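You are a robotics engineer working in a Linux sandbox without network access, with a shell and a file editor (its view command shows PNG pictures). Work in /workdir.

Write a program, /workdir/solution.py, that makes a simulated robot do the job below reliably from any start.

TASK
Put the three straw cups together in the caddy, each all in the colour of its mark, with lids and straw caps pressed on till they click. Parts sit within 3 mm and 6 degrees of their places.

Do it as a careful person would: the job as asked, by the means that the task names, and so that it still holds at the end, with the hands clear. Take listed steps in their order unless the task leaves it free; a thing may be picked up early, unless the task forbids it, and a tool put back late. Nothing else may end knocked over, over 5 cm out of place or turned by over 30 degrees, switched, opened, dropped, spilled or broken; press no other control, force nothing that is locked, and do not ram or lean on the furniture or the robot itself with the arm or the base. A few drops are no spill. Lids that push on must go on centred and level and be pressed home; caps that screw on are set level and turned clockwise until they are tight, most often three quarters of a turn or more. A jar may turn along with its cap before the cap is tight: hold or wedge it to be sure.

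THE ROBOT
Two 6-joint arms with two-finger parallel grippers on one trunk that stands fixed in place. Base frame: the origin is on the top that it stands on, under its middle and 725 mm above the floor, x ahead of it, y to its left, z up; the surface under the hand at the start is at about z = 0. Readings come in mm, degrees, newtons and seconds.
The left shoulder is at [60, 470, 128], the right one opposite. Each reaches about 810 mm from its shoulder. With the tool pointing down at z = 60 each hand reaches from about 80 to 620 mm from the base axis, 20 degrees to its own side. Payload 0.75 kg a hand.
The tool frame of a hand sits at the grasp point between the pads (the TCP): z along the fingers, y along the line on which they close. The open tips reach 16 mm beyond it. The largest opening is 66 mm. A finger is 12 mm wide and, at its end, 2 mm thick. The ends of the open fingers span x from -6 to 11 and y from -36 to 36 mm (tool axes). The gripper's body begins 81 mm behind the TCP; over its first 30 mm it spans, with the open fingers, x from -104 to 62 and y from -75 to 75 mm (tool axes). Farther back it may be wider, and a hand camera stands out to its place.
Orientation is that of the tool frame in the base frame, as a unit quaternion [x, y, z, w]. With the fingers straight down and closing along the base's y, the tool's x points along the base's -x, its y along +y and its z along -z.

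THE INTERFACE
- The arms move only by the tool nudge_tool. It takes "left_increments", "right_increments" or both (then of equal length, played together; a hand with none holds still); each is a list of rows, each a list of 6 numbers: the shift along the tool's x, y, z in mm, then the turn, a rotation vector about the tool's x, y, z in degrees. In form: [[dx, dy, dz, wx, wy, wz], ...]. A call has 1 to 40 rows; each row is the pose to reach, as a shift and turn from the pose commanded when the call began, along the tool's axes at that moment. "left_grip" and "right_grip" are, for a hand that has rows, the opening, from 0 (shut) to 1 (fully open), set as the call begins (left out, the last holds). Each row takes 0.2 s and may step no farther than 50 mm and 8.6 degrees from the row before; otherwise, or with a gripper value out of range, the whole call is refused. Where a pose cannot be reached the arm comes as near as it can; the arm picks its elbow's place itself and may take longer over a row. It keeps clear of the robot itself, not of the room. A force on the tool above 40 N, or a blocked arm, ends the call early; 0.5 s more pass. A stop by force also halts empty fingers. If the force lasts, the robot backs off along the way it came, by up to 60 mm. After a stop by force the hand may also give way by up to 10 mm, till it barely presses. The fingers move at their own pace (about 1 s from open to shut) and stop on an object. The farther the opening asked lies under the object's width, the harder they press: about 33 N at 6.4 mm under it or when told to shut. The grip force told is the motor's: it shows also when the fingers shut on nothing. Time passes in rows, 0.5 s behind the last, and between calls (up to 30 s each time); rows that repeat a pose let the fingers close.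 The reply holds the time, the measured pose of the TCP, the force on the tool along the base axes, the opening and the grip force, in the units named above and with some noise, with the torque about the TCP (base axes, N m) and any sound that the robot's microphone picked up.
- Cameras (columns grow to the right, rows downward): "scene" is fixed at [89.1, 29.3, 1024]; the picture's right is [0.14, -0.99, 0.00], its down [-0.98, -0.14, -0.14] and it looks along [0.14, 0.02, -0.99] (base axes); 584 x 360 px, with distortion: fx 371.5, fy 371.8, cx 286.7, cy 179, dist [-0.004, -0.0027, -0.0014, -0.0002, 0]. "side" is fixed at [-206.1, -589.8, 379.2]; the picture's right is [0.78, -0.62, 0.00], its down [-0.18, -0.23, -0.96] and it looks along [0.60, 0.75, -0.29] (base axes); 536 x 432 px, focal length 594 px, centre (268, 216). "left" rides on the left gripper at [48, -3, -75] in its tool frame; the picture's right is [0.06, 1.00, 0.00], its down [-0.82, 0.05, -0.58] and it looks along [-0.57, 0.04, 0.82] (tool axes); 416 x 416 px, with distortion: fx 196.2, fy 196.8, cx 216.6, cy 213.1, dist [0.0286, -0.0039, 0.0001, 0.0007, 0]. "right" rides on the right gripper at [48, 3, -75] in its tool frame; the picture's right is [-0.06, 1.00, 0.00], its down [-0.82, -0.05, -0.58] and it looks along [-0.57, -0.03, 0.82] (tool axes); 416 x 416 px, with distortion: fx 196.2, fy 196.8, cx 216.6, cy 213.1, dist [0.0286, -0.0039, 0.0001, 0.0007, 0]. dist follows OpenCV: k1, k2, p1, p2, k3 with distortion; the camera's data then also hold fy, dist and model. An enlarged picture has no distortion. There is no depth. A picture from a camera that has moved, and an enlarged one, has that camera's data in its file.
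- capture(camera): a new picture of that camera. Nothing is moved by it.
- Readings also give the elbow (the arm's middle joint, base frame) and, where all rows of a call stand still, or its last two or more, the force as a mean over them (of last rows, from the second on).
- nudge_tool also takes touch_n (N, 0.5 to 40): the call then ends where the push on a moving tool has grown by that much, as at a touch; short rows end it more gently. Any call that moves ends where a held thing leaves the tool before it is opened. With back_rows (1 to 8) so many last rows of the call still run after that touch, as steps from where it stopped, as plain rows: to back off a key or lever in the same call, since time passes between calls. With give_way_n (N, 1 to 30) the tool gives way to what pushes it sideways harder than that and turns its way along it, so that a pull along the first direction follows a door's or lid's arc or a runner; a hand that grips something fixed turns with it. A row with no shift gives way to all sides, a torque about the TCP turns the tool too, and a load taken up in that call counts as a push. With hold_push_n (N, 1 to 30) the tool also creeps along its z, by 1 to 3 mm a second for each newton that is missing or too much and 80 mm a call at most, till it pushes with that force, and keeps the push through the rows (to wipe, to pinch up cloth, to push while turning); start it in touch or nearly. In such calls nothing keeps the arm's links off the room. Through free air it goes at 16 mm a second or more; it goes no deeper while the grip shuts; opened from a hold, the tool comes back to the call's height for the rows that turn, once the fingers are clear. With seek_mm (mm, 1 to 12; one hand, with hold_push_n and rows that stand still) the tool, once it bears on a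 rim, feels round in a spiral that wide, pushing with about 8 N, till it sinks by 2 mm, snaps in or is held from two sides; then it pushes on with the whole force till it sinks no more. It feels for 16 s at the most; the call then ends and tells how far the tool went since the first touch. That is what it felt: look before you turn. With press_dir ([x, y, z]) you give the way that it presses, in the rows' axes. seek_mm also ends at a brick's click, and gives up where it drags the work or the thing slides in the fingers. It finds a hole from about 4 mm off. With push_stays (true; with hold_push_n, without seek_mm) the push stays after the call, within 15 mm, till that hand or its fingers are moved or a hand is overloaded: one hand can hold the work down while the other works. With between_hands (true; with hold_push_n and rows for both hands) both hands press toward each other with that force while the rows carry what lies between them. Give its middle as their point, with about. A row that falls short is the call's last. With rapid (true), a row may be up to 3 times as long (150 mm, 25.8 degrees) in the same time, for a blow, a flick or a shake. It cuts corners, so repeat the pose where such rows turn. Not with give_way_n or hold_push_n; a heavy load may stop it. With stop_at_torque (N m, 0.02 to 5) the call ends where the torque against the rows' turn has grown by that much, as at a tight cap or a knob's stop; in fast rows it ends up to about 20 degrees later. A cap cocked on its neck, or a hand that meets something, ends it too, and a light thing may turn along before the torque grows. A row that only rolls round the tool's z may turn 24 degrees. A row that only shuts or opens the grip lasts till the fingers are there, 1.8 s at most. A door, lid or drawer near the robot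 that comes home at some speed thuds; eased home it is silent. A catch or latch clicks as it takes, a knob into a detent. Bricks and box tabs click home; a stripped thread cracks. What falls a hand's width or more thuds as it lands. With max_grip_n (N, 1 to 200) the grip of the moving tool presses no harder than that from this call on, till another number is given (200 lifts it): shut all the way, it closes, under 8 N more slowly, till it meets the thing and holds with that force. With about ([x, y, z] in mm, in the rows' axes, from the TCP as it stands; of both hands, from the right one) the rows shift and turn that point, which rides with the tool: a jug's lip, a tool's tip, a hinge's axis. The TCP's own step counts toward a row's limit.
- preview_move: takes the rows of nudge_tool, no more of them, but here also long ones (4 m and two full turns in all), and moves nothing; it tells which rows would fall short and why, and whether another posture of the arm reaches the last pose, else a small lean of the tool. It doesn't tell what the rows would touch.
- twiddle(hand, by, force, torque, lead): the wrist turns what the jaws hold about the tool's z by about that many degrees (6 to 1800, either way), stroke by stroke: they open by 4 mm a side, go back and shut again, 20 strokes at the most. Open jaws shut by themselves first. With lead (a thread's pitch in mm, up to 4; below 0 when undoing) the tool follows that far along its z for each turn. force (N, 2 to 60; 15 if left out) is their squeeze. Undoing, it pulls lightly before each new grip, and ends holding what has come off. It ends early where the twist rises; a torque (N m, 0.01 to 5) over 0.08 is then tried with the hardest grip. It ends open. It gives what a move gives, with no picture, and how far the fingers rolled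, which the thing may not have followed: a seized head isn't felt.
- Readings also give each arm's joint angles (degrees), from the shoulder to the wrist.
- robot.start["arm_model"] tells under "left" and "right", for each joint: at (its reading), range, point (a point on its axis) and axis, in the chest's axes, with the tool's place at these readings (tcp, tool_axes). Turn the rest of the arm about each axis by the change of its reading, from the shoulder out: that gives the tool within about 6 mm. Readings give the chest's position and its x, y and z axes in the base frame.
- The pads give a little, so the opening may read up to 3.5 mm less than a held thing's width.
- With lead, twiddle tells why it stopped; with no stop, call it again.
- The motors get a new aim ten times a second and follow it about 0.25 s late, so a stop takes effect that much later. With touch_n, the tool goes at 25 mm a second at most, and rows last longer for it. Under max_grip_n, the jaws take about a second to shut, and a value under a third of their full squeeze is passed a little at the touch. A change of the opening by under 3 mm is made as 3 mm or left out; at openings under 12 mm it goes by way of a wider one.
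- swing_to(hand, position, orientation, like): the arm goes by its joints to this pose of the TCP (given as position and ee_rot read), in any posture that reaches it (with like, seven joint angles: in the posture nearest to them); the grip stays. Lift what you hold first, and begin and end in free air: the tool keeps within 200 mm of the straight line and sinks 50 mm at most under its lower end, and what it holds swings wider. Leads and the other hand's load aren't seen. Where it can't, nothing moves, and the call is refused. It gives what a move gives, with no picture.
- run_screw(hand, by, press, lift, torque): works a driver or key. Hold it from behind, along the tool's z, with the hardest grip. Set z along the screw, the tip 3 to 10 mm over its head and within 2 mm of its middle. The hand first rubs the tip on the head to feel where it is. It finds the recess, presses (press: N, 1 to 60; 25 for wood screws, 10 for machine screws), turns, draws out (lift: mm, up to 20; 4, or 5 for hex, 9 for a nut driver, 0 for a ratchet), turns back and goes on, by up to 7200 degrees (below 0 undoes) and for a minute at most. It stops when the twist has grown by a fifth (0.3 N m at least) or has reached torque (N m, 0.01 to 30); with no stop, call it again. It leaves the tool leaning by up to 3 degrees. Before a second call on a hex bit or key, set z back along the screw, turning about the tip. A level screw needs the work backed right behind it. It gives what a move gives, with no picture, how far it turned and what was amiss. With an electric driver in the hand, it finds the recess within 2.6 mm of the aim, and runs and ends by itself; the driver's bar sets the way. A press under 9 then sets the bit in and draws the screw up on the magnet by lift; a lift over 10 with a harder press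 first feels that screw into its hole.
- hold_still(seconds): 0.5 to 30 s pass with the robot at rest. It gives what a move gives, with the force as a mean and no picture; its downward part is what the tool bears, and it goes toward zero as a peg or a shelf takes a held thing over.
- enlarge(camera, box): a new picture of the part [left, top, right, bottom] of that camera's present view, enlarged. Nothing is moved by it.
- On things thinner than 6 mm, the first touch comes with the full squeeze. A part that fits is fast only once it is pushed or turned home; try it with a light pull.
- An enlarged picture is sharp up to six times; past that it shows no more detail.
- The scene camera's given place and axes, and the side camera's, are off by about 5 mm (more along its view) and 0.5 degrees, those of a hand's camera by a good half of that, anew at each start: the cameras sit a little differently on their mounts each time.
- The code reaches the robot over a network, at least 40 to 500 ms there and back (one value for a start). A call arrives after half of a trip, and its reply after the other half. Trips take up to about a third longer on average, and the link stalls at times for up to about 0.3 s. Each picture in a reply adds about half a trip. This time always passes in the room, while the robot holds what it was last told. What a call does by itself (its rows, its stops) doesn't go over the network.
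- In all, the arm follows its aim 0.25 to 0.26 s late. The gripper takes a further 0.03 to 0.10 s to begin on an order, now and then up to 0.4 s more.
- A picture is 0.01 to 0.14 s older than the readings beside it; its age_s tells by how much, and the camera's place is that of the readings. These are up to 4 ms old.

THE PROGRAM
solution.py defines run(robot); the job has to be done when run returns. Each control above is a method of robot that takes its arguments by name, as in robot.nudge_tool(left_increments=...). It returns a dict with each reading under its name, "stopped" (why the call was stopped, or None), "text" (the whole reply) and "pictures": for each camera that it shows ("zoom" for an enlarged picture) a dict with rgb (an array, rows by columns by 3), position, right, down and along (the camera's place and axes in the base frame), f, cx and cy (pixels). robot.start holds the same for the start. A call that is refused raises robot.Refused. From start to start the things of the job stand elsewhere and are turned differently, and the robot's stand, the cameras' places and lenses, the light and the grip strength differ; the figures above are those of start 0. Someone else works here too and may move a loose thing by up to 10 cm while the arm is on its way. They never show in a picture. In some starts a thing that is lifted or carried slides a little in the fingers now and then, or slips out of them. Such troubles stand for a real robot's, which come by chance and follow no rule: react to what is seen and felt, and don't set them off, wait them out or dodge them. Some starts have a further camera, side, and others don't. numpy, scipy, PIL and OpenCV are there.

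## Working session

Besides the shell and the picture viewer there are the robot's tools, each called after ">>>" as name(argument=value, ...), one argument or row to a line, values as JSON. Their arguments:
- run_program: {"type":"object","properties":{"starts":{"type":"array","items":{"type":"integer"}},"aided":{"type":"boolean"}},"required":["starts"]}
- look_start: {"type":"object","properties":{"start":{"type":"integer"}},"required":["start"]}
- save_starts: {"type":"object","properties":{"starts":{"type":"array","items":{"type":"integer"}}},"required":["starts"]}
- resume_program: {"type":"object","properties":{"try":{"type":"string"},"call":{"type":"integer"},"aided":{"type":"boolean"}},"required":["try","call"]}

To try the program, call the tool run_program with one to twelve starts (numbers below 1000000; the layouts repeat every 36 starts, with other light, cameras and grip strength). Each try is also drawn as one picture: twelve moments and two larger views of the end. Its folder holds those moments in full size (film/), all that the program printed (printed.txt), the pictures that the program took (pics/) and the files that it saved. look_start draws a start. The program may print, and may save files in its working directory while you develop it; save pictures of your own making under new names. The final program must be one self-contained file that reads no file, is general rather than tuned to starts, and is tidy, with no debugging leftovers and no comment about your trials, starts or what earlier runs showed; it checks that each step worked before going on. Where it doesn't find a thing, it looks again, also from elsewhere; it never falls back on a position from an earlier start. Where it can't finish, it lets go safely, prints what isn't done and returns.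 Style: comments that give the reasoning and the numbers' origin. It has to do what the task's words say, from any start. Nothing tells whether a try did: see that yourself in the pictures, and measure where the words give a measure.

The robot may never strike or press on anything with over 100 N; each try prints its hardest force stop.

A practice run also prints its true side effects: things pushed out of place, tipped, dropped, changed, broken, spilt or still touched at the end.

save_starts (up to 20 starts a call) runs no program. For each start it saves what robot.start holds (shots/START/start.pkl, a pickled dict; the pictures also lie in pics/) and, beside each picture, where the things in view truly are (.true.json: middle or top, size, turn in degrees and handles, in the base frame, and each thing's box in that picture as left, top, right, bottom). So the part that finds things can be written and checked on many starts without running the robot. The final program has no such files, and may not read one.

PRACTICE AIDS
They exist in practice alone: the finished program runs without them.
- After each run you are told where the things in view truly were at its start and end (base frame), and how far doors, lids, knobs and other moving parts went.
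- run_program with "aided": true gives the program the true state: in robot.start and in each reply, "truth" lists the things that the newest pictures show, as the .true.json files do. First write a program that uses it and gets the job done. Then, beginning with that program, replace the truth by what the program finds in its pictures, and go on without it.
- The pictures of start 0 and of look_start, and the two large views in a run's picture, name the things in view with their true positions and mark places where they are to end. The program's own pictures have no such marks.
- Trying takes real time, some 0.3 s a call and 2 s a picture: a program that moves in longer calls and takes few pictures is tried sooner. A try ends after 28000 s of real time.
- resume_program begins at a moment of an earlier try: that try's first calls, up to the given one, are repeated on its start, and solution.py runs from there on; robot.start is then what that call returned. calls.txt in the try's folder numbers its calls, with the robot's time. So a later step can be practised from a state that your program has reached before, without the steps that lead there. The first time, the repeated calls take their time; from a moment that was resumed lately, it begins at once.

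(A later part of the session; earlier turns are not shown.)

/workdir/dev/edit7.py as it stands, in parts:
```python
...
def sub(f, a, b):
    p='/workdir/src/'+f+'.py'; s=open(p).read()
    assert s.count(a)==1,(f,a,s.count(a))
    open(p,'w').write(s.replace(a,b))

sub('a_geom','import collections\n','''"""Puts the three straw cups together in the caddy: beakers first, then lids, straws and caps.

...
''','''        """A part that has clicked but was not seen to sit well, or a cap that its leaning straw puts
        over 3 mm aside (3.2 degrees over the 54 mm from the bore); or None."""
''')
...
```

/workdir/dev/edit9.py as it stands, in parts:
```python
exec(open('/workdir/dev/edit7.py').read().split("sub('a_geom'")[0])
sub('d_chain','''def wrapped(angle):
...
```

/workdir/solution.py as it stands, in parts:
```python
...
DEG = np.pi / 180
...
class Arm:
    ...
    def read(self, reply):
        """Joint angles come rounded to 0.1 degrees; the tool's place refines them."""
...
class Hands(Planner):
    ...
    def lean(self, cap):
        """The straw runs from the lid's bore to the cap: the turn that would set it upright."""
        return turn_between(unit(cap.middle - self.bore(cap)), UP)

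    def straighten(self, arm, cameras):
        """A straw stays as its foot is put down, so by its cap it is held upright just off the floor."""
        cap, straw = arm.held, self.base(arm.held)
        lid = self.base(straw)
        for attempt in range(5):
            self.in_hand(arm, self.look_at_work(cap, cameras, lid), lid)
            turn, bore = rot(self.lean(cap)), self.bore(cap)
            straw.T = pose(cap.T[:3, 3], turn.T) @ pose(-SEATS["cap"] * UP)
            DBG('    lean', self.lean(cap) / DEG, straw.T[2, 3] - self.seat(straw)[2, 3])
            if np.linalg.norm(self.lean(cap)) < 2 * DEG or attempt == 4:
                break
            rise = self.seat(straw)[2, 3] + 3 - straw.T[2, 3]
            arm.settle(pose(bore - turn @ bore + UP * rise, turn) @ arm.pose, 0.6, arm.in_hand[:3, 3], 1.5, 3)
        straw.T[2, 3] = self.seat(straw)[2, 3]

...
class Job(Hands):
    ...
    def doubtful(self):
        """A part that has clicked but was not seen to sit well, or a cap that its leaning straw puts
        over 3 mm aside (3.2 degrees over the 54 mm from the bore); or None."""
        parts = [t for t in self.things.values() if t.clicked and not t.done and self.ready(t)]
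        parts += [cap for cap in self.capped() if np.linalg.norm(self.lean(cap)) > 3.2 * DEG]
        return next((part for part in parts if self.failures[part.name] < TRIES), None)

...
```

>>> run_program(
  starts=[0,1,2,3],
)

```text
start 0: the program ran to its end; ended at 1110 s after 594 calls; force stops 0; side effects: none; picture: runs/020_start0/film.png
truly, at the start (base frame, mm): cup caddy middle [319.0, 89.0, 16.0], turned -95.0 degrees; green beaker middle [351.0, 284.0, 44.0], turned 139.0 degrees; green straw middle [420.0, -155.0, 75.0], turned -15.0 degrees; purple beaker middle [451.0, 132.0, 44.0], turned 69.0 degrees; purple straw middle [324.0, -129.0, 75.0], turned -15.0 degrees; yellow beaker middle [420.0, 403.0, 44.0], turned 90.0 degrees; yellow straw middle [372.0, -142.0, 75.0], turned -15.0 degrees; green beaker lid middle [133.0, 11.0, 11.0], turned 157.0 degrees; green straw cap middle [217.0, -53.0, 9.0], turned 46.0 degrees; purple beaker lid middle [220.0, -176.0, 11.0], turned 3.0 degrees; purple straw cap middle [179.0, 116.0, 9.0], turned 159.0 degrees; yellow beaker lid middle [250.0, 280.0, 11.0], turned 95.0 degrees; yellow straw cap middle [408.0, 4.0, 9.0], turned 172.0 degrees; straw holder middle [372.0, -142.0, 16.0], turned -15.0 degrees; syrup tub middle [370.0, -295.0, 22.0], turned -90.0 degrees; sugared toast stick middle [305.0, -295.0, 18.0], turned -95.0 degrees
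truly, at the end (base frame, mm): cup caddy middle [319.0, 89.0, 16.0], turned -95.0 degrees; green beaker middle [332.0, 170.0, 54.0], turned -73.0 degrees; green straw middle [332.0, 170.0, 84.0], turned 80.0 degrees; purple beaker middle [324.0, 87.0, 54.0], turned 69.0 degrees; purple straw middle [324.0, 88.0, 84.0], turned 8.0 degrees; yellow beaker middle [318.0, 7.0, 54.0], turned -5.0 degrees; yellow straw middle [318.0, 6.0, 84.0], turned -16.0 degrees; green beaker lid middle [332.0, 170.0, 102.0], turned -33.0 degrees; green straw cap middle [332.0, 171.0, 154.0], turned -147.0 degrees; purple beaker lid middle [324.0, 87.0, 102.0], turned 134.0 degrees; purple straw cap middle [324.0, 87.0, 154.0], turned -103.0 degrees; yellow beaker lid middle [318.0, 7.0, 102.0], turned 73.0 degrees; yellow straw cap middle [317.0, 7.0, 154.0], turned 147.0 degrees; red pizza box front wall middle [320.0, -476.0, 2.0], turned to -0.0 degrees (shut 90.0, open 0.0); red pizza box middle [320.0, -583.0, 2.0], turned -180.0 degrees; red pizza box wall top middle [320.0, -447.0, 2.0], turned to -0.0 degrees (shut 90.0, open 0.0)
truly, parts that move: red pizza box front wall turns from 90 (shut) to 0 (open) degrees: -0 at the start, -0 to -0 on the way, -0 at the end; red pizza box wall top turns from 90 (shut) to 0 (open) degrees: -0 at the start, -0 to -0 on the way, -0 at the end; red pizza box inner wall turns from 90 (shut) to 0 (open) degrees: 0 at the start, 0 to 0 on the way, 0 at the end; red pizza box right front ear turns from 90 (shut) to 0 (open) degrees: -0 at the start, -0 to -0 on the way, -0 at the end; red pizza box right side turns from 90 (shut) to 0 (open) degrees: -0 at the start, -0 to -0 on the way, -0 at the end
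Trouble: the green beaker was let go on the table and has to be found again
Trouble: the green lid was let go on the table and has to be found again
Trouble: the purple straw was let go on the table and has to be found again
Trouble: the purple cap was let go on the table and has to be found again
Trouble: the purple cap is not where it was
All three cups are together in the caddy.

start 1: the program ran to its end; ended at 1014 s after 639 calls; force stops 0; side effects: none; picture: runs/020_start1/film.png
truly, at the start (base frame, mm): cup caddy middle [356.0, -89.0, 16.0], turned -90.0 degrees; green beaker middle [406.0, 126.0, 44.0], turned 67.0 degrees; green straw middle [255.0, -272.0, 75.0], turned -11.0 degrees; purple beaker middle [248.0, -23.0, 44.0], turned 111.0 degrees; purple straw middle [157.0, -252.0, 75.0], turned -11.0 degrees; yellow beaker middle [218.0, 191.0, 44.0], turned -8.0 degrees; yellow straw middle [206.0, -262.0, 75.0], turned -11.0 degrees; green beaker lid middle [92.0, -51.0, 11.0], turned 78.0 degrees; green straw cap middle [249.0, -357.0, 9.0], turned -134.0 degrees; purple beaker lid middle [182.0, 107.0, 11.0], turned -6.0 degrees; purple straw cap middle [313.0, -291.0, 9.0], turned 88.0 degrees; yellow beaker lid middle [247.0, -151.0, 11.0], turned -96.0 degrees; yellow straw cap middle [72.0, -149.0, 9.0], turned 56.0 degrees; straw holder middle [206.0, -262.0, 16.0], turned -11.0 degrees; syrup tub middle [370.0, -495.0, 22.0], turned -90.0 degrees; sugared toast stick middle [305.0, -495.0, 18.0], turned -95.0 degrees
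truly, at the end (base frame, mm): cup caddy middle [356.0, -89.0, 16.0], turned -90.0 degrees; green beaker middle [363.0, -7.0, 54.0], turned -128.0 degrees; green straw middle [363.0, -7.0, 84.0], turned -116.0 degrees; purple beaker middle [362.0, -89.0, 54.0], turned 112.0 degrees; purple straw middle [362.0, -90.0, 84.0], turned 0.0 degrees; yellow beaker middle [362.0, -171.0, 54.0], turned -6.0 degrees; yellow straw middle [362.0, -171.0, 84.0], turned 89.0 degrees; green beaker lid middle [363.0, -7.0, 102.0], turned -36.0 degrees; green straw cap middle [363.0, -7.0, 154.0], turned 155.0 degrees; purple beaker lid middle [362.0, -89.0, 102.0], turned -75.0 degrees; purple straw cap middle [362.0, -89.0, 154.0], turned 158.0 degrees; yellow beaker lid middle [362.0, -171.0, 102.0], turned 36.0 degrees; yellow straw cap middle [362.0, -171.0, 154.0], turned -160.0 degrees; sugared toast stick middle [305.0, -495.0, 18.0], turned -95.0 degrees; golden toast stick middle [245.0, -495.0, 18.0], turned -86.0 degrees; syrup tub middle [370.0, -495.0, 22.0], turned -90.0 degrees
Trouble: the green beaker was let go on the table and has to be found again
Trouble: the yellow lid was let go on the table and has to be found again
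Trouble: the fingers did not get around the yellow lid
Trouble: the purple straw was let go on the table and has to be found again
Trouble: the yellow cap lies the other way round
Trouble: the green cap was let go on the table and has to be found again
All three cups are together in the caddy.

start 2: the program ran to its end; ended at 1386 s after 682 calls; force stops 0; side effects: none; picture: runs/020_start2/film.png
truly, at the start (base frame, mm): cup caddy middle [378.0, -84.0, 16.0], turned -93.0 degrees; green beaker middle [295.0, 98.0, 44.0], turned 2.0 degrees; green straw middle [381.0, -326.0, 75.0], turned 1.0 degrees; purple beaker middle [442.0, 102.0, 44.0], turned -112.0 degrees; purple straw middle [281.0, -327.0, 75.0], turned 1.0 degrees; yellow beaker middle [132.0, 28.0, 44.0], turned 19.0 degrees; yellow straw middle [331.0, -326.0, 75.0], turned 1.0 degrees; green beaker lid middle [77.0, -302.0, 11.0], turned 4.0 degrees; green straw cap middle [209.0, -87.0, 9.0], turned 83.0 degrees; purple beaker lid middle [208.0, -238.0, 11.0], turned 149.0 degrees; purple straw cap middle [467.0, -78.0, 9.0], turned 2.0 degrees; yellow beaker lid middle [367.0, 218.0, 11.0], turned 131.0 degrees; yellow straw cap middle [255.0, -105.0, 9.0], turned -127.0 degrees; straw holder middle [331.0, -326.0, 16.0], turned 1.0 degrees; straw cup leaflet middle [609.0, -89.0, 133.0], turned -91.0 degrees; sugared toast stick middle [305.0, -445.0, 18.0], turned -95.0 degrees
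truly, at the end (base frame, mm): cup caddy middle [378.0, -84.0, 16.0], turned -93.0 degrees; green beaker middle [389.0, -3.0, 54.0], turned -133.0 degrees; green straw middle [389.0, -4.0, 84.0], turned -42.0 degrees; purple beaker middle [384.0, -85.0, 54.0], turned -172.0 degrees; purple straw middle [384.0, -85.0, 84.0], turned 5.0 degrees; yellow beaker middle [379.0, -166.0, 54.0], turned -29.0 degrees; yellow straw middle [379.0, -166.0, 84.0], turned 12.0 degrees; green beaker lid middle [389.0, -3.0, 102.0], turned 108.0 degrees; green straw cap middle [389.0, -4.0, 154.0], turned 154.0 degrees; purple beaker lid middle [384.0, -85.0, 102.0], turned -54.0 degrees; purple straw cap middle [387.0, -85.0, 154.0], turned 90.0 degrees; yellow beaker lid middle [379.0, -166.0, 102.0], turned 57.0 degrees; yellow straw cap middle [379.0, -166.0, 154.0], turned -170.0 degrees; sugared toast stick middle [305.0, -445.0, 18.0], turned -95.0 degrees; golden toast stick middle [245.0, -445.0, 18.0], turned -86.0 degrees; syrup tub middle [370.0, -445.0, 22.0], turned -90.0 degrees
Trouble: the green beaker was let go on the table and has to be found again
Trouble: the purple lid was let go on the table and has to be found again
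Trouble: the green lid is not where it was
Trouble: the purple straw was let go on the table and has to be found again
Trouble: the purple cap was let go on the table and has to be found again
All three cups are together in the caddy.

start 3: the program ran to its end; ended at 1025 s after 621 calls; force stops 0; side effects: none; picture: runs/020_start3/film.png
truly, at the start (base frame, mm): cup caddy middle [343.0, -43.0, 16.0], turned -93.0 degrees; green beaker middle [294.0, 351.0, 44.0], turned 95.0 degrees; green straw middle [366.0, -290.0, 75.0], turned -2.0 degrees; purple beaker middle [442.0, 183.0, 44.0], turned -173.0 degrees; purple straw middle [266.0, -287.0, 75.0], turned -2.0 degrees; yellow beaker middle [250.0, 191.0, 44.0], turned -93.0 degrees; yellow straw middle [316.0, -288.0, 75.0], turned -2.0 degrees; green beaker lid middle [182.0, -28.0, 11.0], turned -167.0 degrees; green straw cap middle [365.0, -226.0, 9.0], turned -179.0 degrees; purple beaker lid middle [346.0, 224.0, 11.0], turned 55.0 degrees; purple straw cap middle [435.0, -45.0, 9.0], turned 61.0 degrees; yellow beaker lid middle [164.0, -193.0, 11.0], turned -106.0 degrees; yellow straw cap middle [444.0, -90.0, 9.0], turned 70.0 degrees; straw holder middle [316.0, -288.0, 16.0], turned -2.0 degrees; sugared toast stick middle [305.0, -395.0, 18.0], turned -95.0 degrees; syrup tub middle [370.0, -395.0, 22.0], turned -90.0 degrees
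truly, at the end (base frame, mm): cup caddy middle [343.0, -43.0, 16.0], turned -93.0 degrees; green beaker middle [353.0, 39.0, 54.0], turned 100.0 degrees; green straw middle [353.0, 39.0, 84.0], turned -75.0 degrees; purple beaker middle [349.0, -43.0, 54.0], turned 127.0 degrees; purple straw middle [349.0, -43.0, 84.0], turned 19.0 degrees; yellow beaker middle [344.0, -126.0, 54.0], turned -33.0 degrees; yellow straw middle [344.0, -126.0, 84.0], turned 16.0 degrees; green beaker lid middle [353.0, 39.0, 102.0], turned -47.0 degrees; green straw cap middle [353.0, 39.0, 154.0], turned -148.0 degrees; purple beaker lid middle [349.0, -43.0, 102.0], turned -11.0 degrees; purple straw cap middle [349.0, -43.0, 154.0], turned 119.0 degrees; yellow beaker lid middle [344.0, -126.0, 102.0], turned -108.0 degrees; yellow straw cap middle [344.0, -126.0, 154.0], turned -172.0 degrees; red pizza box inner wall middle [320.0, -519.0, 2.0], turned to 0.0 degrees (shut 90.0, open 0.0); red pizza box wall top middle [320.0, -547.0, 2.0], turned to -0.0 degrees (shut 90.0, open 0.0); red pizza box front wall middle [320.0, -576.0, 2.0], turned to -0.0 degrees (shut 90.0, open 0.0)
truly, parts that move: red pizza box inner wall turns from 90 (shut) to 0 (open) degrees: 0 at the start, 0 to 0 on the way, 0 at the end; red pizza box wall top turns from 90 (shut) to 0 (open) degrees: -0 at the start, -0 to -0 on the way, -0 at the end; red pizza box front wall turns from 90 (shut) to 0 (open) degrees: -0 at the start, -0 to -0 on the way, -0 at the end
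Trouble: the green beaker was let go on the table and has to be found again
Trouble: the green lid was let go on the table and has to be found again
Trouble: the purple straw was let go on the table and has to be found again
Trouble: the purple cap was let go on the table and has to be found again
All three cups are together in the caddy.
```

```bash
cd /workdir; grep -n "lean\|seated\|bring\|TROUBLE" runs/020_start2/dbg.txt | tail -32 | cut -c1-160; for s in 0 1 3; do grep -n "^  lean" runs/020_start$s/dbg.txt | tail -3; done
```

```text
359:  bring purple lid right 1.00 15 False
401:    seated 0.87 0.78 (0.24 0.84 0.01) None
403:  bring green lid right 1.25 15 False
436:    seated 0.73 0.87 (0.24 -0.57 0.01) None
438:  bring purple straw right 1.01 65 False
452:!! TROUBLE the purple straw was let go on the table and has to be found again
470:  bring yellow straw right 1.01 65 False
509:    seated 0.85 0.62 (0.14 -0.15 0.03) None
511:  bring green straw right 1.00 65 False
562:    seated 0.81 0.56 (0.61 -0.57 0.01) None
564:  bring purple straw left 2.29 78 False
610:    seated 0.90 0.87 (0.35 -0.40 0.04) None
612:  bring purple cap right 1.00 80 False
627:!! TROUBLE the purple cap was let go on the table and has to be found again
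665:  bring green cap right 1.32 80 False
703:    lean [-1.91  0.81  0.  ] 0.10
713:    lean [ 1.07  1.79 -0.  ] 2.89
721:    lean [ 0.33 -0.1   0.  ] 3.18
723:    seated 0.93 0.85 (0.10 0.09 0.01) [-3.08  2.14  0.  ]
739:    lean [-2.98 -1.04  0.  ] 0.49
747:    lean [ 0.44  0.2  -0.  ] 2.44
749:    seated 0.96 0.88 (0.10 -0.04 0.00) [-0.53 -0.17  0.  ]
751:  bring yellow cap right 1.67 70 False
791:    lean [ 1.94  1.12 -0.  ] -0.20
801:    lean [ 0.48 -0.53  0.  ] 3.95
803:    seated 0.88 0.85 (0.13 -0.15 0.00) [ 0.12  0.59 -0.  ]
805:  bring purple cap left 1.02 80 False
843:    lean [-0.22 -1.38  0.  ] -0.47
845:    seated 0.94 0.83 (0.15 -0.10 0.01) [-0.37 -2.59  0.  ]
850:  lean green cap [-0.86 -1.13  0.  ]
853:  lean purple cap [-0.29 -2.35  0.  ]
856:  lean yellow cap [ 0.13  0.59 -0.  ]
811:  lean green cap [-0.89 -0.5   0.  ]
814:  lean purple cap [-0.88  0.17  0.  ]
817:  lean yellow cap [-0.11  0.12  0.  ]
828:  lean green cap [ 0.03  0.47 -0.  ]
831:  lean purple cap [ 0.21  0.87 -0.  ]
834:  lean yellow cap [ 0.07 -0.03  0.  ]
835:  lean green cap [-0.67  0.1   0.  ]
838:  lean purple cap [ 0.03  0.93 -0.  ]
841:  lean yellow cap [ 0.18  0.49 -0.  ]
```

View /workdir/runs/020_start2/film.png

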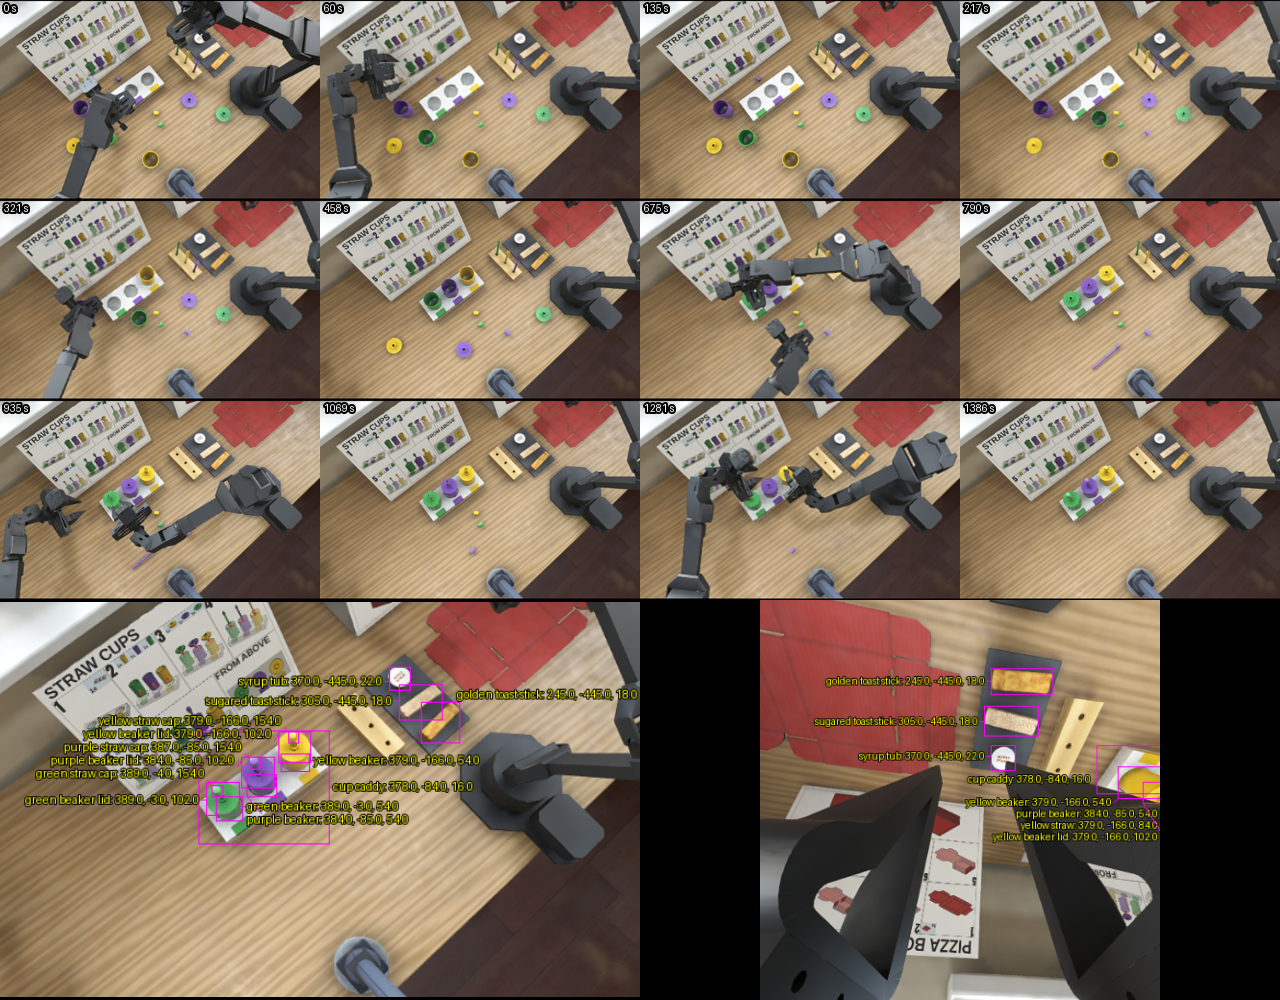

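```bash
cd /workdir && cat > dev/edit10.py <<'E'
exec(open('/workdir/dev/edit7.py').read().split("sub('a_geom'")[0])
sub('j_hands','np.linalg.norm(self.lean(cap)) < 2 * DEG or attempt == 4','np.linalg.norm(self.lean(cap)) < 1.3 * DEG or attempt == 4')
sub('k_job','''        over 3 mm aside (3.2 degrees over the 54 mm from the bore); or None."""''','''        over 2.2 mm aside (2.3 degrees over the 54 mm from the bore); or None."""''')
sub('k_job','> 3.2 * DEG]','> 2.3 * DEG]')
E
python3 dev/edit10.py; python3 final.py; md5sum solution.py
```

```text
unused local edges {'eye', 'colour'}
unused names {'_'}
unused defs {'run'}
unused attrs set()
undefined set()
2511 lines
4358bf4a4676ff39bb46888613ffea42  solution.py
```

>>> run_program(
  starts=[35,42,45,48,50,53],
)

```text
start 35: the program ran to its end; ended at 896 s after 516 calls; force stops 0; side effects: none; picture: runs/021_start35/film.png
truly, at the start (base frame, mm): cup caddy middle [400.0, -67.0, 16.0], turned -79.0 degrees; green beaker middle [335.0, 243.0, 44.0], turned 5.0 degrees; green straw middle [440.0, -271.0, 75.0], turned -10.0 degrees; purple beaker middle [425.0, 220.0, 44.0], turned -48.0 degrees; purple straw middle [342.0, -253.0, 75.0], turned -10.0 degrees; yellow beaker middle [137.0, 188.0, 44.0], turned -87.0 degrees; yellow straw middle [391.0, -262.0, 75.0], turned -10.0 degrees; green beaker lid middle [260.0, 89.0, 11.0], turned -38.0 degrees; green straw cap middle [225.0, -195.0, 9.0], turned -57.0 degrees; purple beaker lid middle [211.0, -89.0, 11.0], turned 65.0 degrees; purple straw cap middle [281.0, -14.0, 9.0], turned -163.0 degrees; yellow beaker lid middle [109.0, 47.0, 11.0], turned 69.0 degrees; yellow straw cap middle [72.0, -37.0, 9.0], turned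 77.0 degrees; straw holder middle [391.0, -262.0, 16.0], turned -10.0 degrees; syrup tub middle [370.0, -395.0, 22.0], turned -90.0 degrees; sugared toast stick middle [305.0, -395.0, 18.0], turned -95.0 degrees
truly, at the end (base frame, mm): cup caddy middle [400.0, -67.0, 16.0], turned -79.0 degrees; green beaker middle [390.0, 15.0, 54.0], turned 4.0 degrees; green straw middle [390.0, 15.0, 84.0], turned -13.0 degrees; purple beaker middle [406.0, -67.0, 54.0], turned -145.0 degrees; purple straw middle [406.0, -68.0, 84.0], turned 1.0 degrees; yellow beaker middle [423.0, -147.0, 54.0], turned -87.0 degrees; yellow straw middle [423.0, -148.0, 84.0], turned -4.0 degrees; green beaker lid middle [390.0, 15.0, 102.0], turned -37.0 degrees; green straw cap middle [389.0, 15.0, 154.0], turned 179.0 degrees; purple beaker lid middle [406.0, -67.0, 102.0], turned 76.0 degrees; purple straw cap middle [406.0, -67.0, 154.0], turned -180.0 degrees; yellow beaker lid middle [423.0, -147.0, 102.0], turned -28.0 degrees; yellow straw cap middle [423.0, -148.0, 154.0], turned 107.0 degrees; red pizza box inner wall middle [320.0, -519.0, 2.0], turned to 0.0 degrees (shut 90.0, open 0.0); red pizza box wall top middle [320.0, -547.0, 2.0], turned to -0.0 degrees (shut 90.0, open 0.0); red pizza box front wall middle [320.0, -576.0, 2.0], turned to -0.0 degrees (shut 90.0, open 0.0)
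truly, parts that move: red pizza box inner wall turns from 90 (shut) to 0 (open) degrees: 0 at the start, 0 to 0 on the way, 0 at the end; red pizza box wall top turns from 90 (shut) to 0 (open) degrees: -0 at the start, -0 to -0 on the way, -0 at the end; red pizza box front wall turns from 90 (shut) to 0 (open) degrees: -0 at the start, -0 to -0 on the way, -0 at the end
Trouble: the yellow beaker is not where it was
All three cups are together in the caddy.

start 42: the program ran to its end; ended at 868 s after 495 calls; force stops 0; side effects: none; picture: runs/021_start42/film.png
truly, at the start (base frame, mm): cup caddy middle [407.0, 57.0, 16.0], turned 88.0 degrees; green beaker middle [189.0, 395.0, 44.0], turned -69.0 degrees; green straw middle [365.0, -125.0, 75.0], turned 11.0 degrees; purple beaker middle [358.0, 429.0, 44.0], turned 53.0 degrees; purple straw middle [266.0, -145.0, 75.0], turned 11.0 degrees; yellow beaker middle [432.0, 247.0, 44.0], turned 96.0 degrees; yellow straw middle [316.0, -135.0, 75.0], turned 11.0 degrees; green beaker lid middle [184.0, -1.0, 11.0], turned -14.0 degrees; green straw cap middle [534.0, -183.0, 9.0], turned 34.0 degrees; purple beaker lid middle [215.0, 131.0, 11.0], turned -52.0 degrees; purple straw cap middle [286.0, 135.0, 9.0], turned 103.0 degrees; yellow beaker lid middle [84.0, 147.0, 11.0], turned -56.0 degrees; yellow straw cap middle [286.0, -42.0, 9.0], turned -83.0 degrees; red pizza box left front ear middle [422.0, -476.0, 2.0], turned to -0.0 degrees (shut 90.0, open 0.0); red pizza box front wall middle [320.0, -476.0, 2.0], turned to -0.0 degrees (shut 90.0, open 0.0); red pizza box wall top middle [320.0, -447.0, 2.0], turned to -0.0 degrees (shut 90.0, open 0.0)
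truly, at the end (base frame, mm): cup caddy middle [407.0, 57.0, 16.0], turned 88.0 degrees; green beaker middle [398.0, -25.0, 54.0], turned -149.0 degrees; green straw middle [399.0, -26.0, 84.0], turned -12.0 degrees; purple beaker middle [401.0, 57.0, 54.0], turned 52.0 degrees; purple straw middle [400.0, 56.0, 84.0], turned 13.0 degrees; yellow beaker middle [403.0, 139.0, 54.0], turned -23.0 degrees; yellow straw middle [404.0, 140.0, 84.0], turned 38.0 degrees; green beaker lid middle [398.0, -25.0, 102.0], turned -14.0 degrees; green straw cap middle [398.0, -25.0, 154.0], turned 149.0 degrees; purple beaker lid middle [401.0, 57.0, 102.0], turned -161.0 degrees; purple straw cap middle [401.0, 57.0, 154.0], turned -174.0 degrees; yellow beaker lid middle [403.0, 139.0, 102.0], turned -79.0 degrees; yellow straw cap middle [404.0, 140.0, 154.0], turned -156.0 degrees; red pizza box front wall middle [320.0, -476.0, 2.0], turned to -0.0 degrees (shut 90.0, open 0.0); red pizza box middle [320.0, -583.0, 2.0], turned -180.0 degrees; red pizza box wall top middle [320.0, -447.0, 2.0], turned to -0.0 degrees (shut 90.0, open 0.0)
truly, parts that move: red pizza box left front ear turns from 90 (shut) to 0 (open) degrees: -0 at the start, -0 to -0 on the way, -0 at the end; red pizza box front wall turns from 90 (shut) to 0 (open) degrees: -0 at the start, -0 to -0 on the way, -0 at the end; red pizza box wall top turns from 90 (shut) to 0 (open) degrees: -0 at the start, -0 to -0 on the way, -0 at the end
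Trouble: the green beaker is not where it was
Trouble: the purple lid is not where it was
All three cups are together in the caddy.

start 45: the program ran to its end; ended at 997 s after 546 calls; force stops 1, the hardest at 40 N; side effects: none; picture: runs/021_start45/film.png
truly, at the start (base frame, mm): cup caddy middle [400.0, 87.0, 16.0], turned -95.0 degrees; green beaker middle [260.0, 212.0, 44.0], turned 87.0 degrees; green straw middle [448.0, -189.0, 75.0], turned -8.0 degrees; purple beaker middle [361.0, 297.0, 44.0], turned 74.0 degrees; purple straw middle [349.0, -175.0, 75.0], turned -8.0 degrees; yellow beaker middle [62.0, 106.0, 44.0], turned -163.0 degrees; yellow straw middle [398.0, -182.0, 75.0], turned -8.0 degrees; green beaker lid middle [227.0, -10.0, 11.0], turned -62.0 degrees; green straw cap middle [170.0, -107.0, 9.0], turned -40.0 degrees; purple beaker lid middle [187.0, 82.0, 11.0], turned -96.0 degrees; purple straw cap middle [459.0, -91.0, 9.0], turned -70.0 degrees; yellow beaker lid middle [165.0, 340.0, 11.0], turned 169.0 degrees; yellow straw cap middle [254.0, -91.0, 9.0], turned 64.0 degrees; straw holder middle [398.0, -182.0, 16.0], turned -8.0 degrees; syrup tub middle [370.0, -295.0, 22.0], turned -90.0 degrees; sugared toast stick middle [305.0, -295.0, 18.0], turned -95.0 degrees
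truly, at the end (base frame, mm): cup caddy middle [400.0, 87.0, 16.0], turned -95.0 degrees; green beaker middle [242.0, 61.0, 28.0], turned -44.0 degrees; green straw middle [448.0, -190.0, 75.0], turned -9.0 degrees; purple beaker middle [406.0, 87.0, 54.0], turned 73.0 degrees; purple straw middle [406.0, 88.0, 84.0], turned -69.0 degrees; yellow beaker middle [398.0, 5.0, 54.0], turned 113.0 degrees; yellow straw middle [398.0, 5.0, 84.0], turned -12.0 degrees; green beaker lid middle [229.0, -15.0, 10.0], turned -63.0 degrees; green straw cap middle [170.0, -107.0, 9.0], turned -40.0 degrees; purple beaker lid middle [406.0, 87.0, 102.0], turned -108.0 degrees; purple straw cap middle [406.0, 88.0, 154.0], turned -156.0 degrees; yellow beaker lid middle [398.0, 5.0, 102.0], turned 1.0 degrees; yellow straw cap middle [398.0, 5.0, 154.0], turned -169.0 degrees; red pizza box front wall middle [320.0, -476.0, 2.0], turned to -0.0 degrees (shut 90.0, open 0.0); red pizza box middle [320.0, -583.0, 2.0], turned -180.0 degrees; red pizza box wall top middle [320.0, -447.0, 2.0], turned to -0.0 degrees (shut 90.0, open 0.0)
truly, parts that move: red pizza box front wall turns from 90 (shut) to 0 (open) degrees: -0 at the start, -0 to -0 on the way, -0 at the end; red pizza box wall top turns from 90 (shut) to 0 (open) degrees: -0 at the start, -0 to -0 on the way, -0 at the end; red pizza box right front ear turns from 90 (shut) to 0 (open) degrees: -0 at the start, -0 to -0 on the way, -0 at the end; red pizza box right side turns from 90 (shut) to 0 (open) degrees: -0 at the start, -0 to -0 on the way, -0 at the end; red pizza box left front ear turns from 90 (shut) to 0 (open) degrees: -0 at the start, -0 to -0 on the way, -0 at the end
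Trouble: the green beaker is not where it was
Trouble: the green beaker is not where it was
Trouble: the green beaker is not where it was
Trouble: the green beaker is not where it was
Trouble: the green beaker is not where it was
Trouble: the green beaker is not where it was
Trouble: the green beaker is not where it was
Trouble: the green beaker is not where it was
Trouble: the left arm was stopped: stopped in row 6 (left hand): the force on the tool passed its limit at 40 N (the readings are from after the stop); the commanded pose is now the measured one
Not done: green beaker, green lid, green straw, green cap.

start 48: the program ran to its end; ended at 724 s after 525 calls; force stops 0; side effects: none; picture: runs/021_start48/film.png
truly, at the start (base frame, mm): cup caddy middle [387.0, -37.0, 16.0], turned 74.0 degrees; green beaker middle [151.0, 165.0, 44.0], turned -6.0 degrees; green straw middle [278.0, -264.0, 75.0], turned -21.0 degrees; purple beaker middle [431.0, 251.0, 44.0], turned -92.0 degrees; purple straw middle [185.0, -229.0, 75.0], turned -21.0 degrees; yellow beaker middle [309.0, 329.0, 44.0], turned 109.0 degrees; yellow straw middle [232.0, -247.0, 75.0], turned -21.0 degrees; green beaker lid middle [314.0, 180.0, 11.0], turned -176.0 degrees; green straw cap middle [142.0, -82.0, 9.0], turned -86.0 degrees; purple beaker lid middle [236.0, -111.0, 11.0], turned -177.0 degrees; purple straw cap middle [89.0, 62.0, 9.0], turned -44.0 degrees; yellow beaker lid middle [245.0, 67.0, 11.0], turned -15.0 degrees; yellow straw cap middle [216.0, -5.0, 9.0], turned -95.0 degrees; straw holder middle [232.0, -247.0, 16.0], turned -21.0 degrees; straw cup leaflet middle [597.0, 42.0, 133.0], turned -86.0 degrees; sugared toast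 stick middle [305.0, -395.0, 18.0], turned -95.0 degrees
truly, at the end (base frame, mm): cup caddy middle [387.0, -37.0, 16.0], turned 74.0 degrees; green beaker middle [358.0, -115.0, 54.0], turned -6.0 degrees; green straw middle [357.0, -114.0, 84.0], turned -155.0 degrees; purple beaker middle [380.0, -36.0, 54.0], turned -177.0 degrees; purple straw middle [381.0, -36.0, 84.0], turned -21.0 degrees; yellow beaker middle [403.0, 43.0, 54.0], turned 108.0 degrees; yellow straw middle [404.0, 43.0, 84.0], turned -32.0 degrees; green beaker lid middle [358.0, -115.0, 102.0], turned 111.0 degrees; green straw cap middle [358.0, -114.0, 154.0], turned -179.0 degrees; purple beaker lid middle [380.0, -36.0, 102.0], turned -131.0 degrees; purple straw cap middle [380.0, -36.0, 154.0], turned -179.0 degrees; yellow beaker lid middle [403.0, 43.0, 102.0], turned -124.0 degrees; yellow straw cap middle [404.0, 43.0, 154.0], turned 83.0 degrees; red pizza box inner wall middle [320.0, -519.0, 2.0], turned to 0.0 degrees (shut 90.0, open 0.0); red pizza box wall top middle [320.0, -547.0, 2.0], turned to -0.0 degrees (shut 90.0, open 0.0); red pizza box front wall middle [320.0, -576.0, 2.0], turned to -0.0 degrees (shut 90.0, open 0.0)
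truly, parts that move: red pizza box inner wall turns from 90 (shut) to 0 (open) degrees: 0 at the start, 0 to 0 on the way, 0 at the end; red pizza box wall top turns from 90 (shut) to 0 (open) degrees: -0 at the start, -0 to -0 on the way, -0 at the end; red pizza box front wall turns from 90 (shut) to 0 (open) degrees: -0 at the start, -0 to -0 on the way, -0 at the end
All three cups are together in the caddy.

start 50: the program ran to its end; ended at 725 s after 490 calls; force stops 0; side effects: none; picture: runs/021_start50/film.png
truly, at the start (base frame, mm): cup caddy middle [409.0, -68.0, 16.0], turned -104.0 degrees; green beaker middle [333.0, 307.0, 44.0], turned 65.0 degrees; green straw middle [378.0, -338.0, 75.0], turned -12.0 degrees; purple beaker middle [422.0, 150.0, 44.0], turned -21.0 degrees; purple straw middle [280.0, -317.0, 75.0], turned -12.0 degrees; yellow beaker middle [253.0, 33.0, 44.0], turned -106.0 degrees; yellow straw middle [329.0, -327.0, 75.0], turned -12.0 degrees; green beaker lid middle [256.0, -104.0, 11.0], turned -98.0 degrees; green straw cap middle [271.0, -228.0, 9.0], turned -31.0 degrees; purple beaker lid middle [143.0, -57.0, 11.0], turned 176.0 degrees; purple straw cap middle [149.0, -125.0, 9.0], turned -115.0 degrees; yellow beaker lid middle [204.0, 208.0, 11.0], turned -171.0 degrees; yellow straw cap middle [316.0, -251.0, 9.0], turned 16.0 degrees; straw holder middle [329.0, -327.0, 16.0], turned -12.0 degrees; straw cup leaflet middle [606.0, -18.0, 133.0], turned -91.0 degrees; sugared toast stick middle [305.0, -445.0, 18.0], turned -95.0 degrees
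truly, at the end (base frame, mm): cup caddy middle [409.0, -68.0, 16.0], turned -104.0 degrees; green beaker middle [434.0, 10.0, 54.0], turned 17.0 degrees; green straw middle [435.0, 11.0, 84.0], turned -73.0 degrees; purple beaker middle [415.0, -70.0, 54.0], turned -127.0 degrees; purple straw middle [415.0, -69.0, 84.0], turned 0.0 degrees; yellow beaker middle [396.0, -149.0, 54.0], turned -123.0 degrees; yellow straw middle [396.0, -150.0, 84.0], turned 14.0 degrees; green beaker lid middle [434.0, 10.0, 102.0], turned -86.0 degrees; green straw cap middle [435.0, 10.0, 154.0], turned 180.0 degrees; purple beaker lid middle [415.0, -70.0, 102.0], turned -142.0 degrees; purple straw cap middle [415.0, -70.0, 154.0], turned 179.0 degrees; yellow beaker lid middle [396.0, -149.0, 102.0], turned 117.0 degrees; yellow straw cap middle [396.0, -149.0, 154.0], turned -180.0 degrees; sugared toast stick middle [305.0, -445.0, 18.0], turned -95.0 degrees; golden toast stick middle [245.0, -445.0, 18.0], turned -86.0 degrees; syrup tub middle [370.0, -445.0, 22.0], turned -90.0 degrees
Trouble: the yellow beaker is not where it was
Trouble: the yellow cap lies the other way round
All three cups are together in the caddy.

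start 53: the program ran to its end; ended at 724 s after 459 calls; force stops 0; side effects: none; picture: runs/021_start53/film.png
truly, at the start (base frame, mm): cup caddy middle [380.0, -23.0, 16.0], turned -99.0 degrees; green beaker middle [133.0, 40.0, 44.0], turned 140.0 degrees; green straw middle [352.0, -282.0, 75.0], turned -13.0 degrees; purple beaker middle [370.0, 341.0, 44.0], turned -163.0 degrees; purple straw middle [255.0, -260.0, 75.0], turned -13.0 degrees; yellow beaker middle [237.0, 186.0, 44.0], turned -162.0 degrees; yellow straw middle [303.0, -271.0, 75.0], turned -13.0 degrees; green beaker lid middle [227.0, -33.0, 11.0], turned -92.0 degrees; green straw cap middle [234.0, -136.0, 9.0], turned -37.0 degrees; purple beaker lid middle [366.0, 218.0, 11.0], turned 45.0 degrees; purple straw cap middle [195.0, -254.0, 9.0], turned -105.0 degrees; yellow beaker lid middle [232.0, 67.0, 11.0], turned -88.0 degrees; yellow straw cap middle [458.0, -226.0, 9.0], turned 147.0 degrees; straw holder middle [303.0, -271.0, 16.0], turned -13.0 degrees; syrup tub middle [370.0, -395.0, 22.0], turned -90.0 degrees; sugared toast stick middle [305.0, -395.0, 18.0], turned -95.0 degrees
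truly, at the end (base frame, mm): cup caddy middle [380.0, -23.0, 16.0], turned -99.0 degrees; green beaker middle [398.0, 57.0, 54.0], turned -4.0 degrees; green straw middle [398.0, 57.0, 84.0], turned -78.0 degrees; purple beaker middle [386.0, -24.0, 54.0], turned 101.0 degrees; purple straw middle [386.0, -25.0, 84.0], turned -10.0 degrees; yellow beaker middle [373.0, -105.0, 54.0], turned -149.0 degrees; yellow straw middle [373.0, -104.0, 84.0], turned 11.0 degrees; green beaker lid middle [398.0, 57.0, 102.0], turned -93.0 degrees; green straw cap middle [398.0, 57.0, 154.0], turned -169.0 degrees; purple beaker lid middle [386.0, -24.0, 102.0], turned -40.0 degrees; purple straw cap middle [386.0, -24.0, 154.0], turned 149.0 degrees; yellow beaker lid middle [373.0, -105.0, 102.0], turned -124.0 degrees; yellow straw cap middle [373.0, -104.0, 154.0], turned -174.0 degrees; red pizza box inner wall middle [320.0, -519.0, 2.0], turned to 0.0 degrees (shut 90.0, open 0.0); red pizza box wall top middle [320.0, -547.0, 2.0], turned to -0.0 degrees (shut 90.0, open 0.0); red pizza box front wall middle [320.0, -576.0, 2.0], turned to -0.0 degrees (shut 90.0, open 0.0)
truly, parts that move: red pizza box inner wall turns from 90 (shut) to 0 (open) degrees: 0 at the start, 0 to 0 on the way, 0 at the end; red pizza box wall top turns from 90 (shut) to 0 (open) degrees: -0 at the start, -0 to -0 on the way, -0 at the end; red pizza box front wall turns from 90 (shut) to 0 (open) degrees: -0 at the start, -0 to -0 on the way, -0 at the end
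All three cups are together in the caddy.
```

View /workdir/runs/021_start45/film.png

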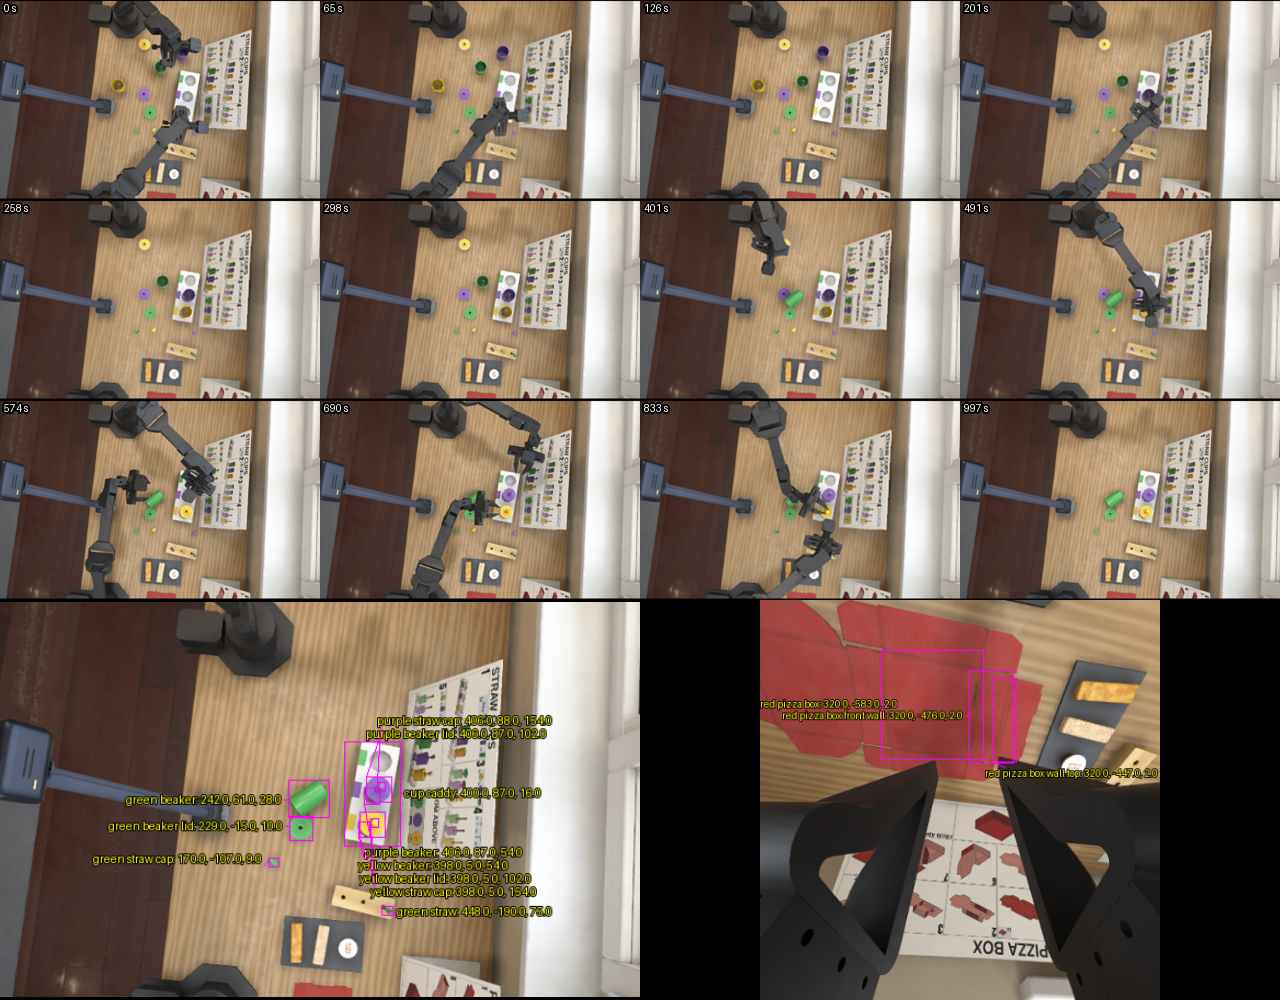

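```bash
cd /workdir; ls runs/021_start45 runs/021_start45/film; ls runs/021_start45/pics | wc -l; sed -n '38,130p' runs/021_start45/calls.txt | cut -c1-110
```

```text
runs/021_start45:
calls.txt
film
film.png
pics
printed.txt
solution.py

runs/021_start45/film:
00_0s.png
01_65s.png
02_126s.png
03_201s.png
04_258s.png
05_298s.png
06_401s.png
07_491s.png
08_574s.png
09_690s.png
10_833s.png
11_997s.png
590
38 84.5 s nudge_tool
39 84.8 s capture
40 90.4 s nudge_tool
41 90.7 s capture
42 97.4 s nudge_tool
43 109.0 s capture
44 113.0 s nudge_tool
45 113.3 s enlarge
46 116.1 s nudge_tool
47 119.1 s nudge_tool
48 119.3 s enlarge
49 119.7 s enlarge
50 120.1 s enlarge
51 120.5 s enlarge
52 120.9 s enlarge
53 121.3 s enlarge
54 121.7 s enlarge
55 122.0 s enlarge
56 123.3 s capture
57 125.6 s capture
58 129.3 s nudge_tool
59 129.5 s enlarge
60 131.7 s nudge_tool
61 133.6 s nudge_tool
62 136.0 s nudge_tool
63 136.2 s enlarge
64 137.7 s nudge_tool
65 140.1 s nudge_tool
66 140.3 s enlarge
67 143.8 s nudge_tool
68 144.1 s enlarge
69 144.5 s enlarge
70 146.7 s nudge_tool
71 146.9 s enlarge
72 147.3 s enlarge
73 149.9 s nudge_tool
74 152.3 s nudge_tool
75 153.4 s nudge_tool
76 156.2 s nudge_tool
77 156.4 s enlarge
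78 156.8 s enlarge
79 158.6 s capture
80 162.7 s nudge_tool
81 168.7 s nudge_tool
82 168.9 s enlarge
83 171.1 s nudge_tool
84 173.1 s nudge_tool
85 174.6 s nudge_tool
86 176.9 s nudge_tool
87 177.2 s enlarge
88 178.9 s nudge_tool
89 181.4 s nudge_tool
90 181.6 s enlarge
91 187.0 s nudge_tool
92 187.2 s enlarge
93 187.7 s enlarge
94 189.8 s nudge_tool
95 191.4 s nudge_tool
96 192.9 s nudge_tool
97 194.5 s nudge_tool
98 194.7 s enlarge
99 195.1 s enlarge
100 197.3 s nudge_tool
101 199.7 s nudge_tool
102 200.8 s nudge_tool
103 203.4 s nudge_tool
104 203.6 s enlarge
105 204.0 s enlarge
106 205.1 s capture
107 209.5 s nudge_tool
108 214.9 s nudge_tool
109 215.1 s enlarge
110 217.8 s nudge_tool
111 222.2 s nudge_tool
112 222.4 s enlarge
113 222.8 s enlarge
114 223.1 s enlarge
115 223.5 s enlarge
116 223.9 s enlarge
117 224.3 s enlarge
118 224.7 s enlarge
119 225.1 s enlarge
120 226.0 s capture
121 227.1 s capture
122 232.6 s nudge_tool
123 232.9 s enlarge
124 235.6 s nudge_tool
125 240.0 s nudge_tool
126 240.2 s enlarge
127 240.6 s enlarge
128 241.0 s enlarge
129 241.4 s enlarge
130 241.7 s enlarge
```

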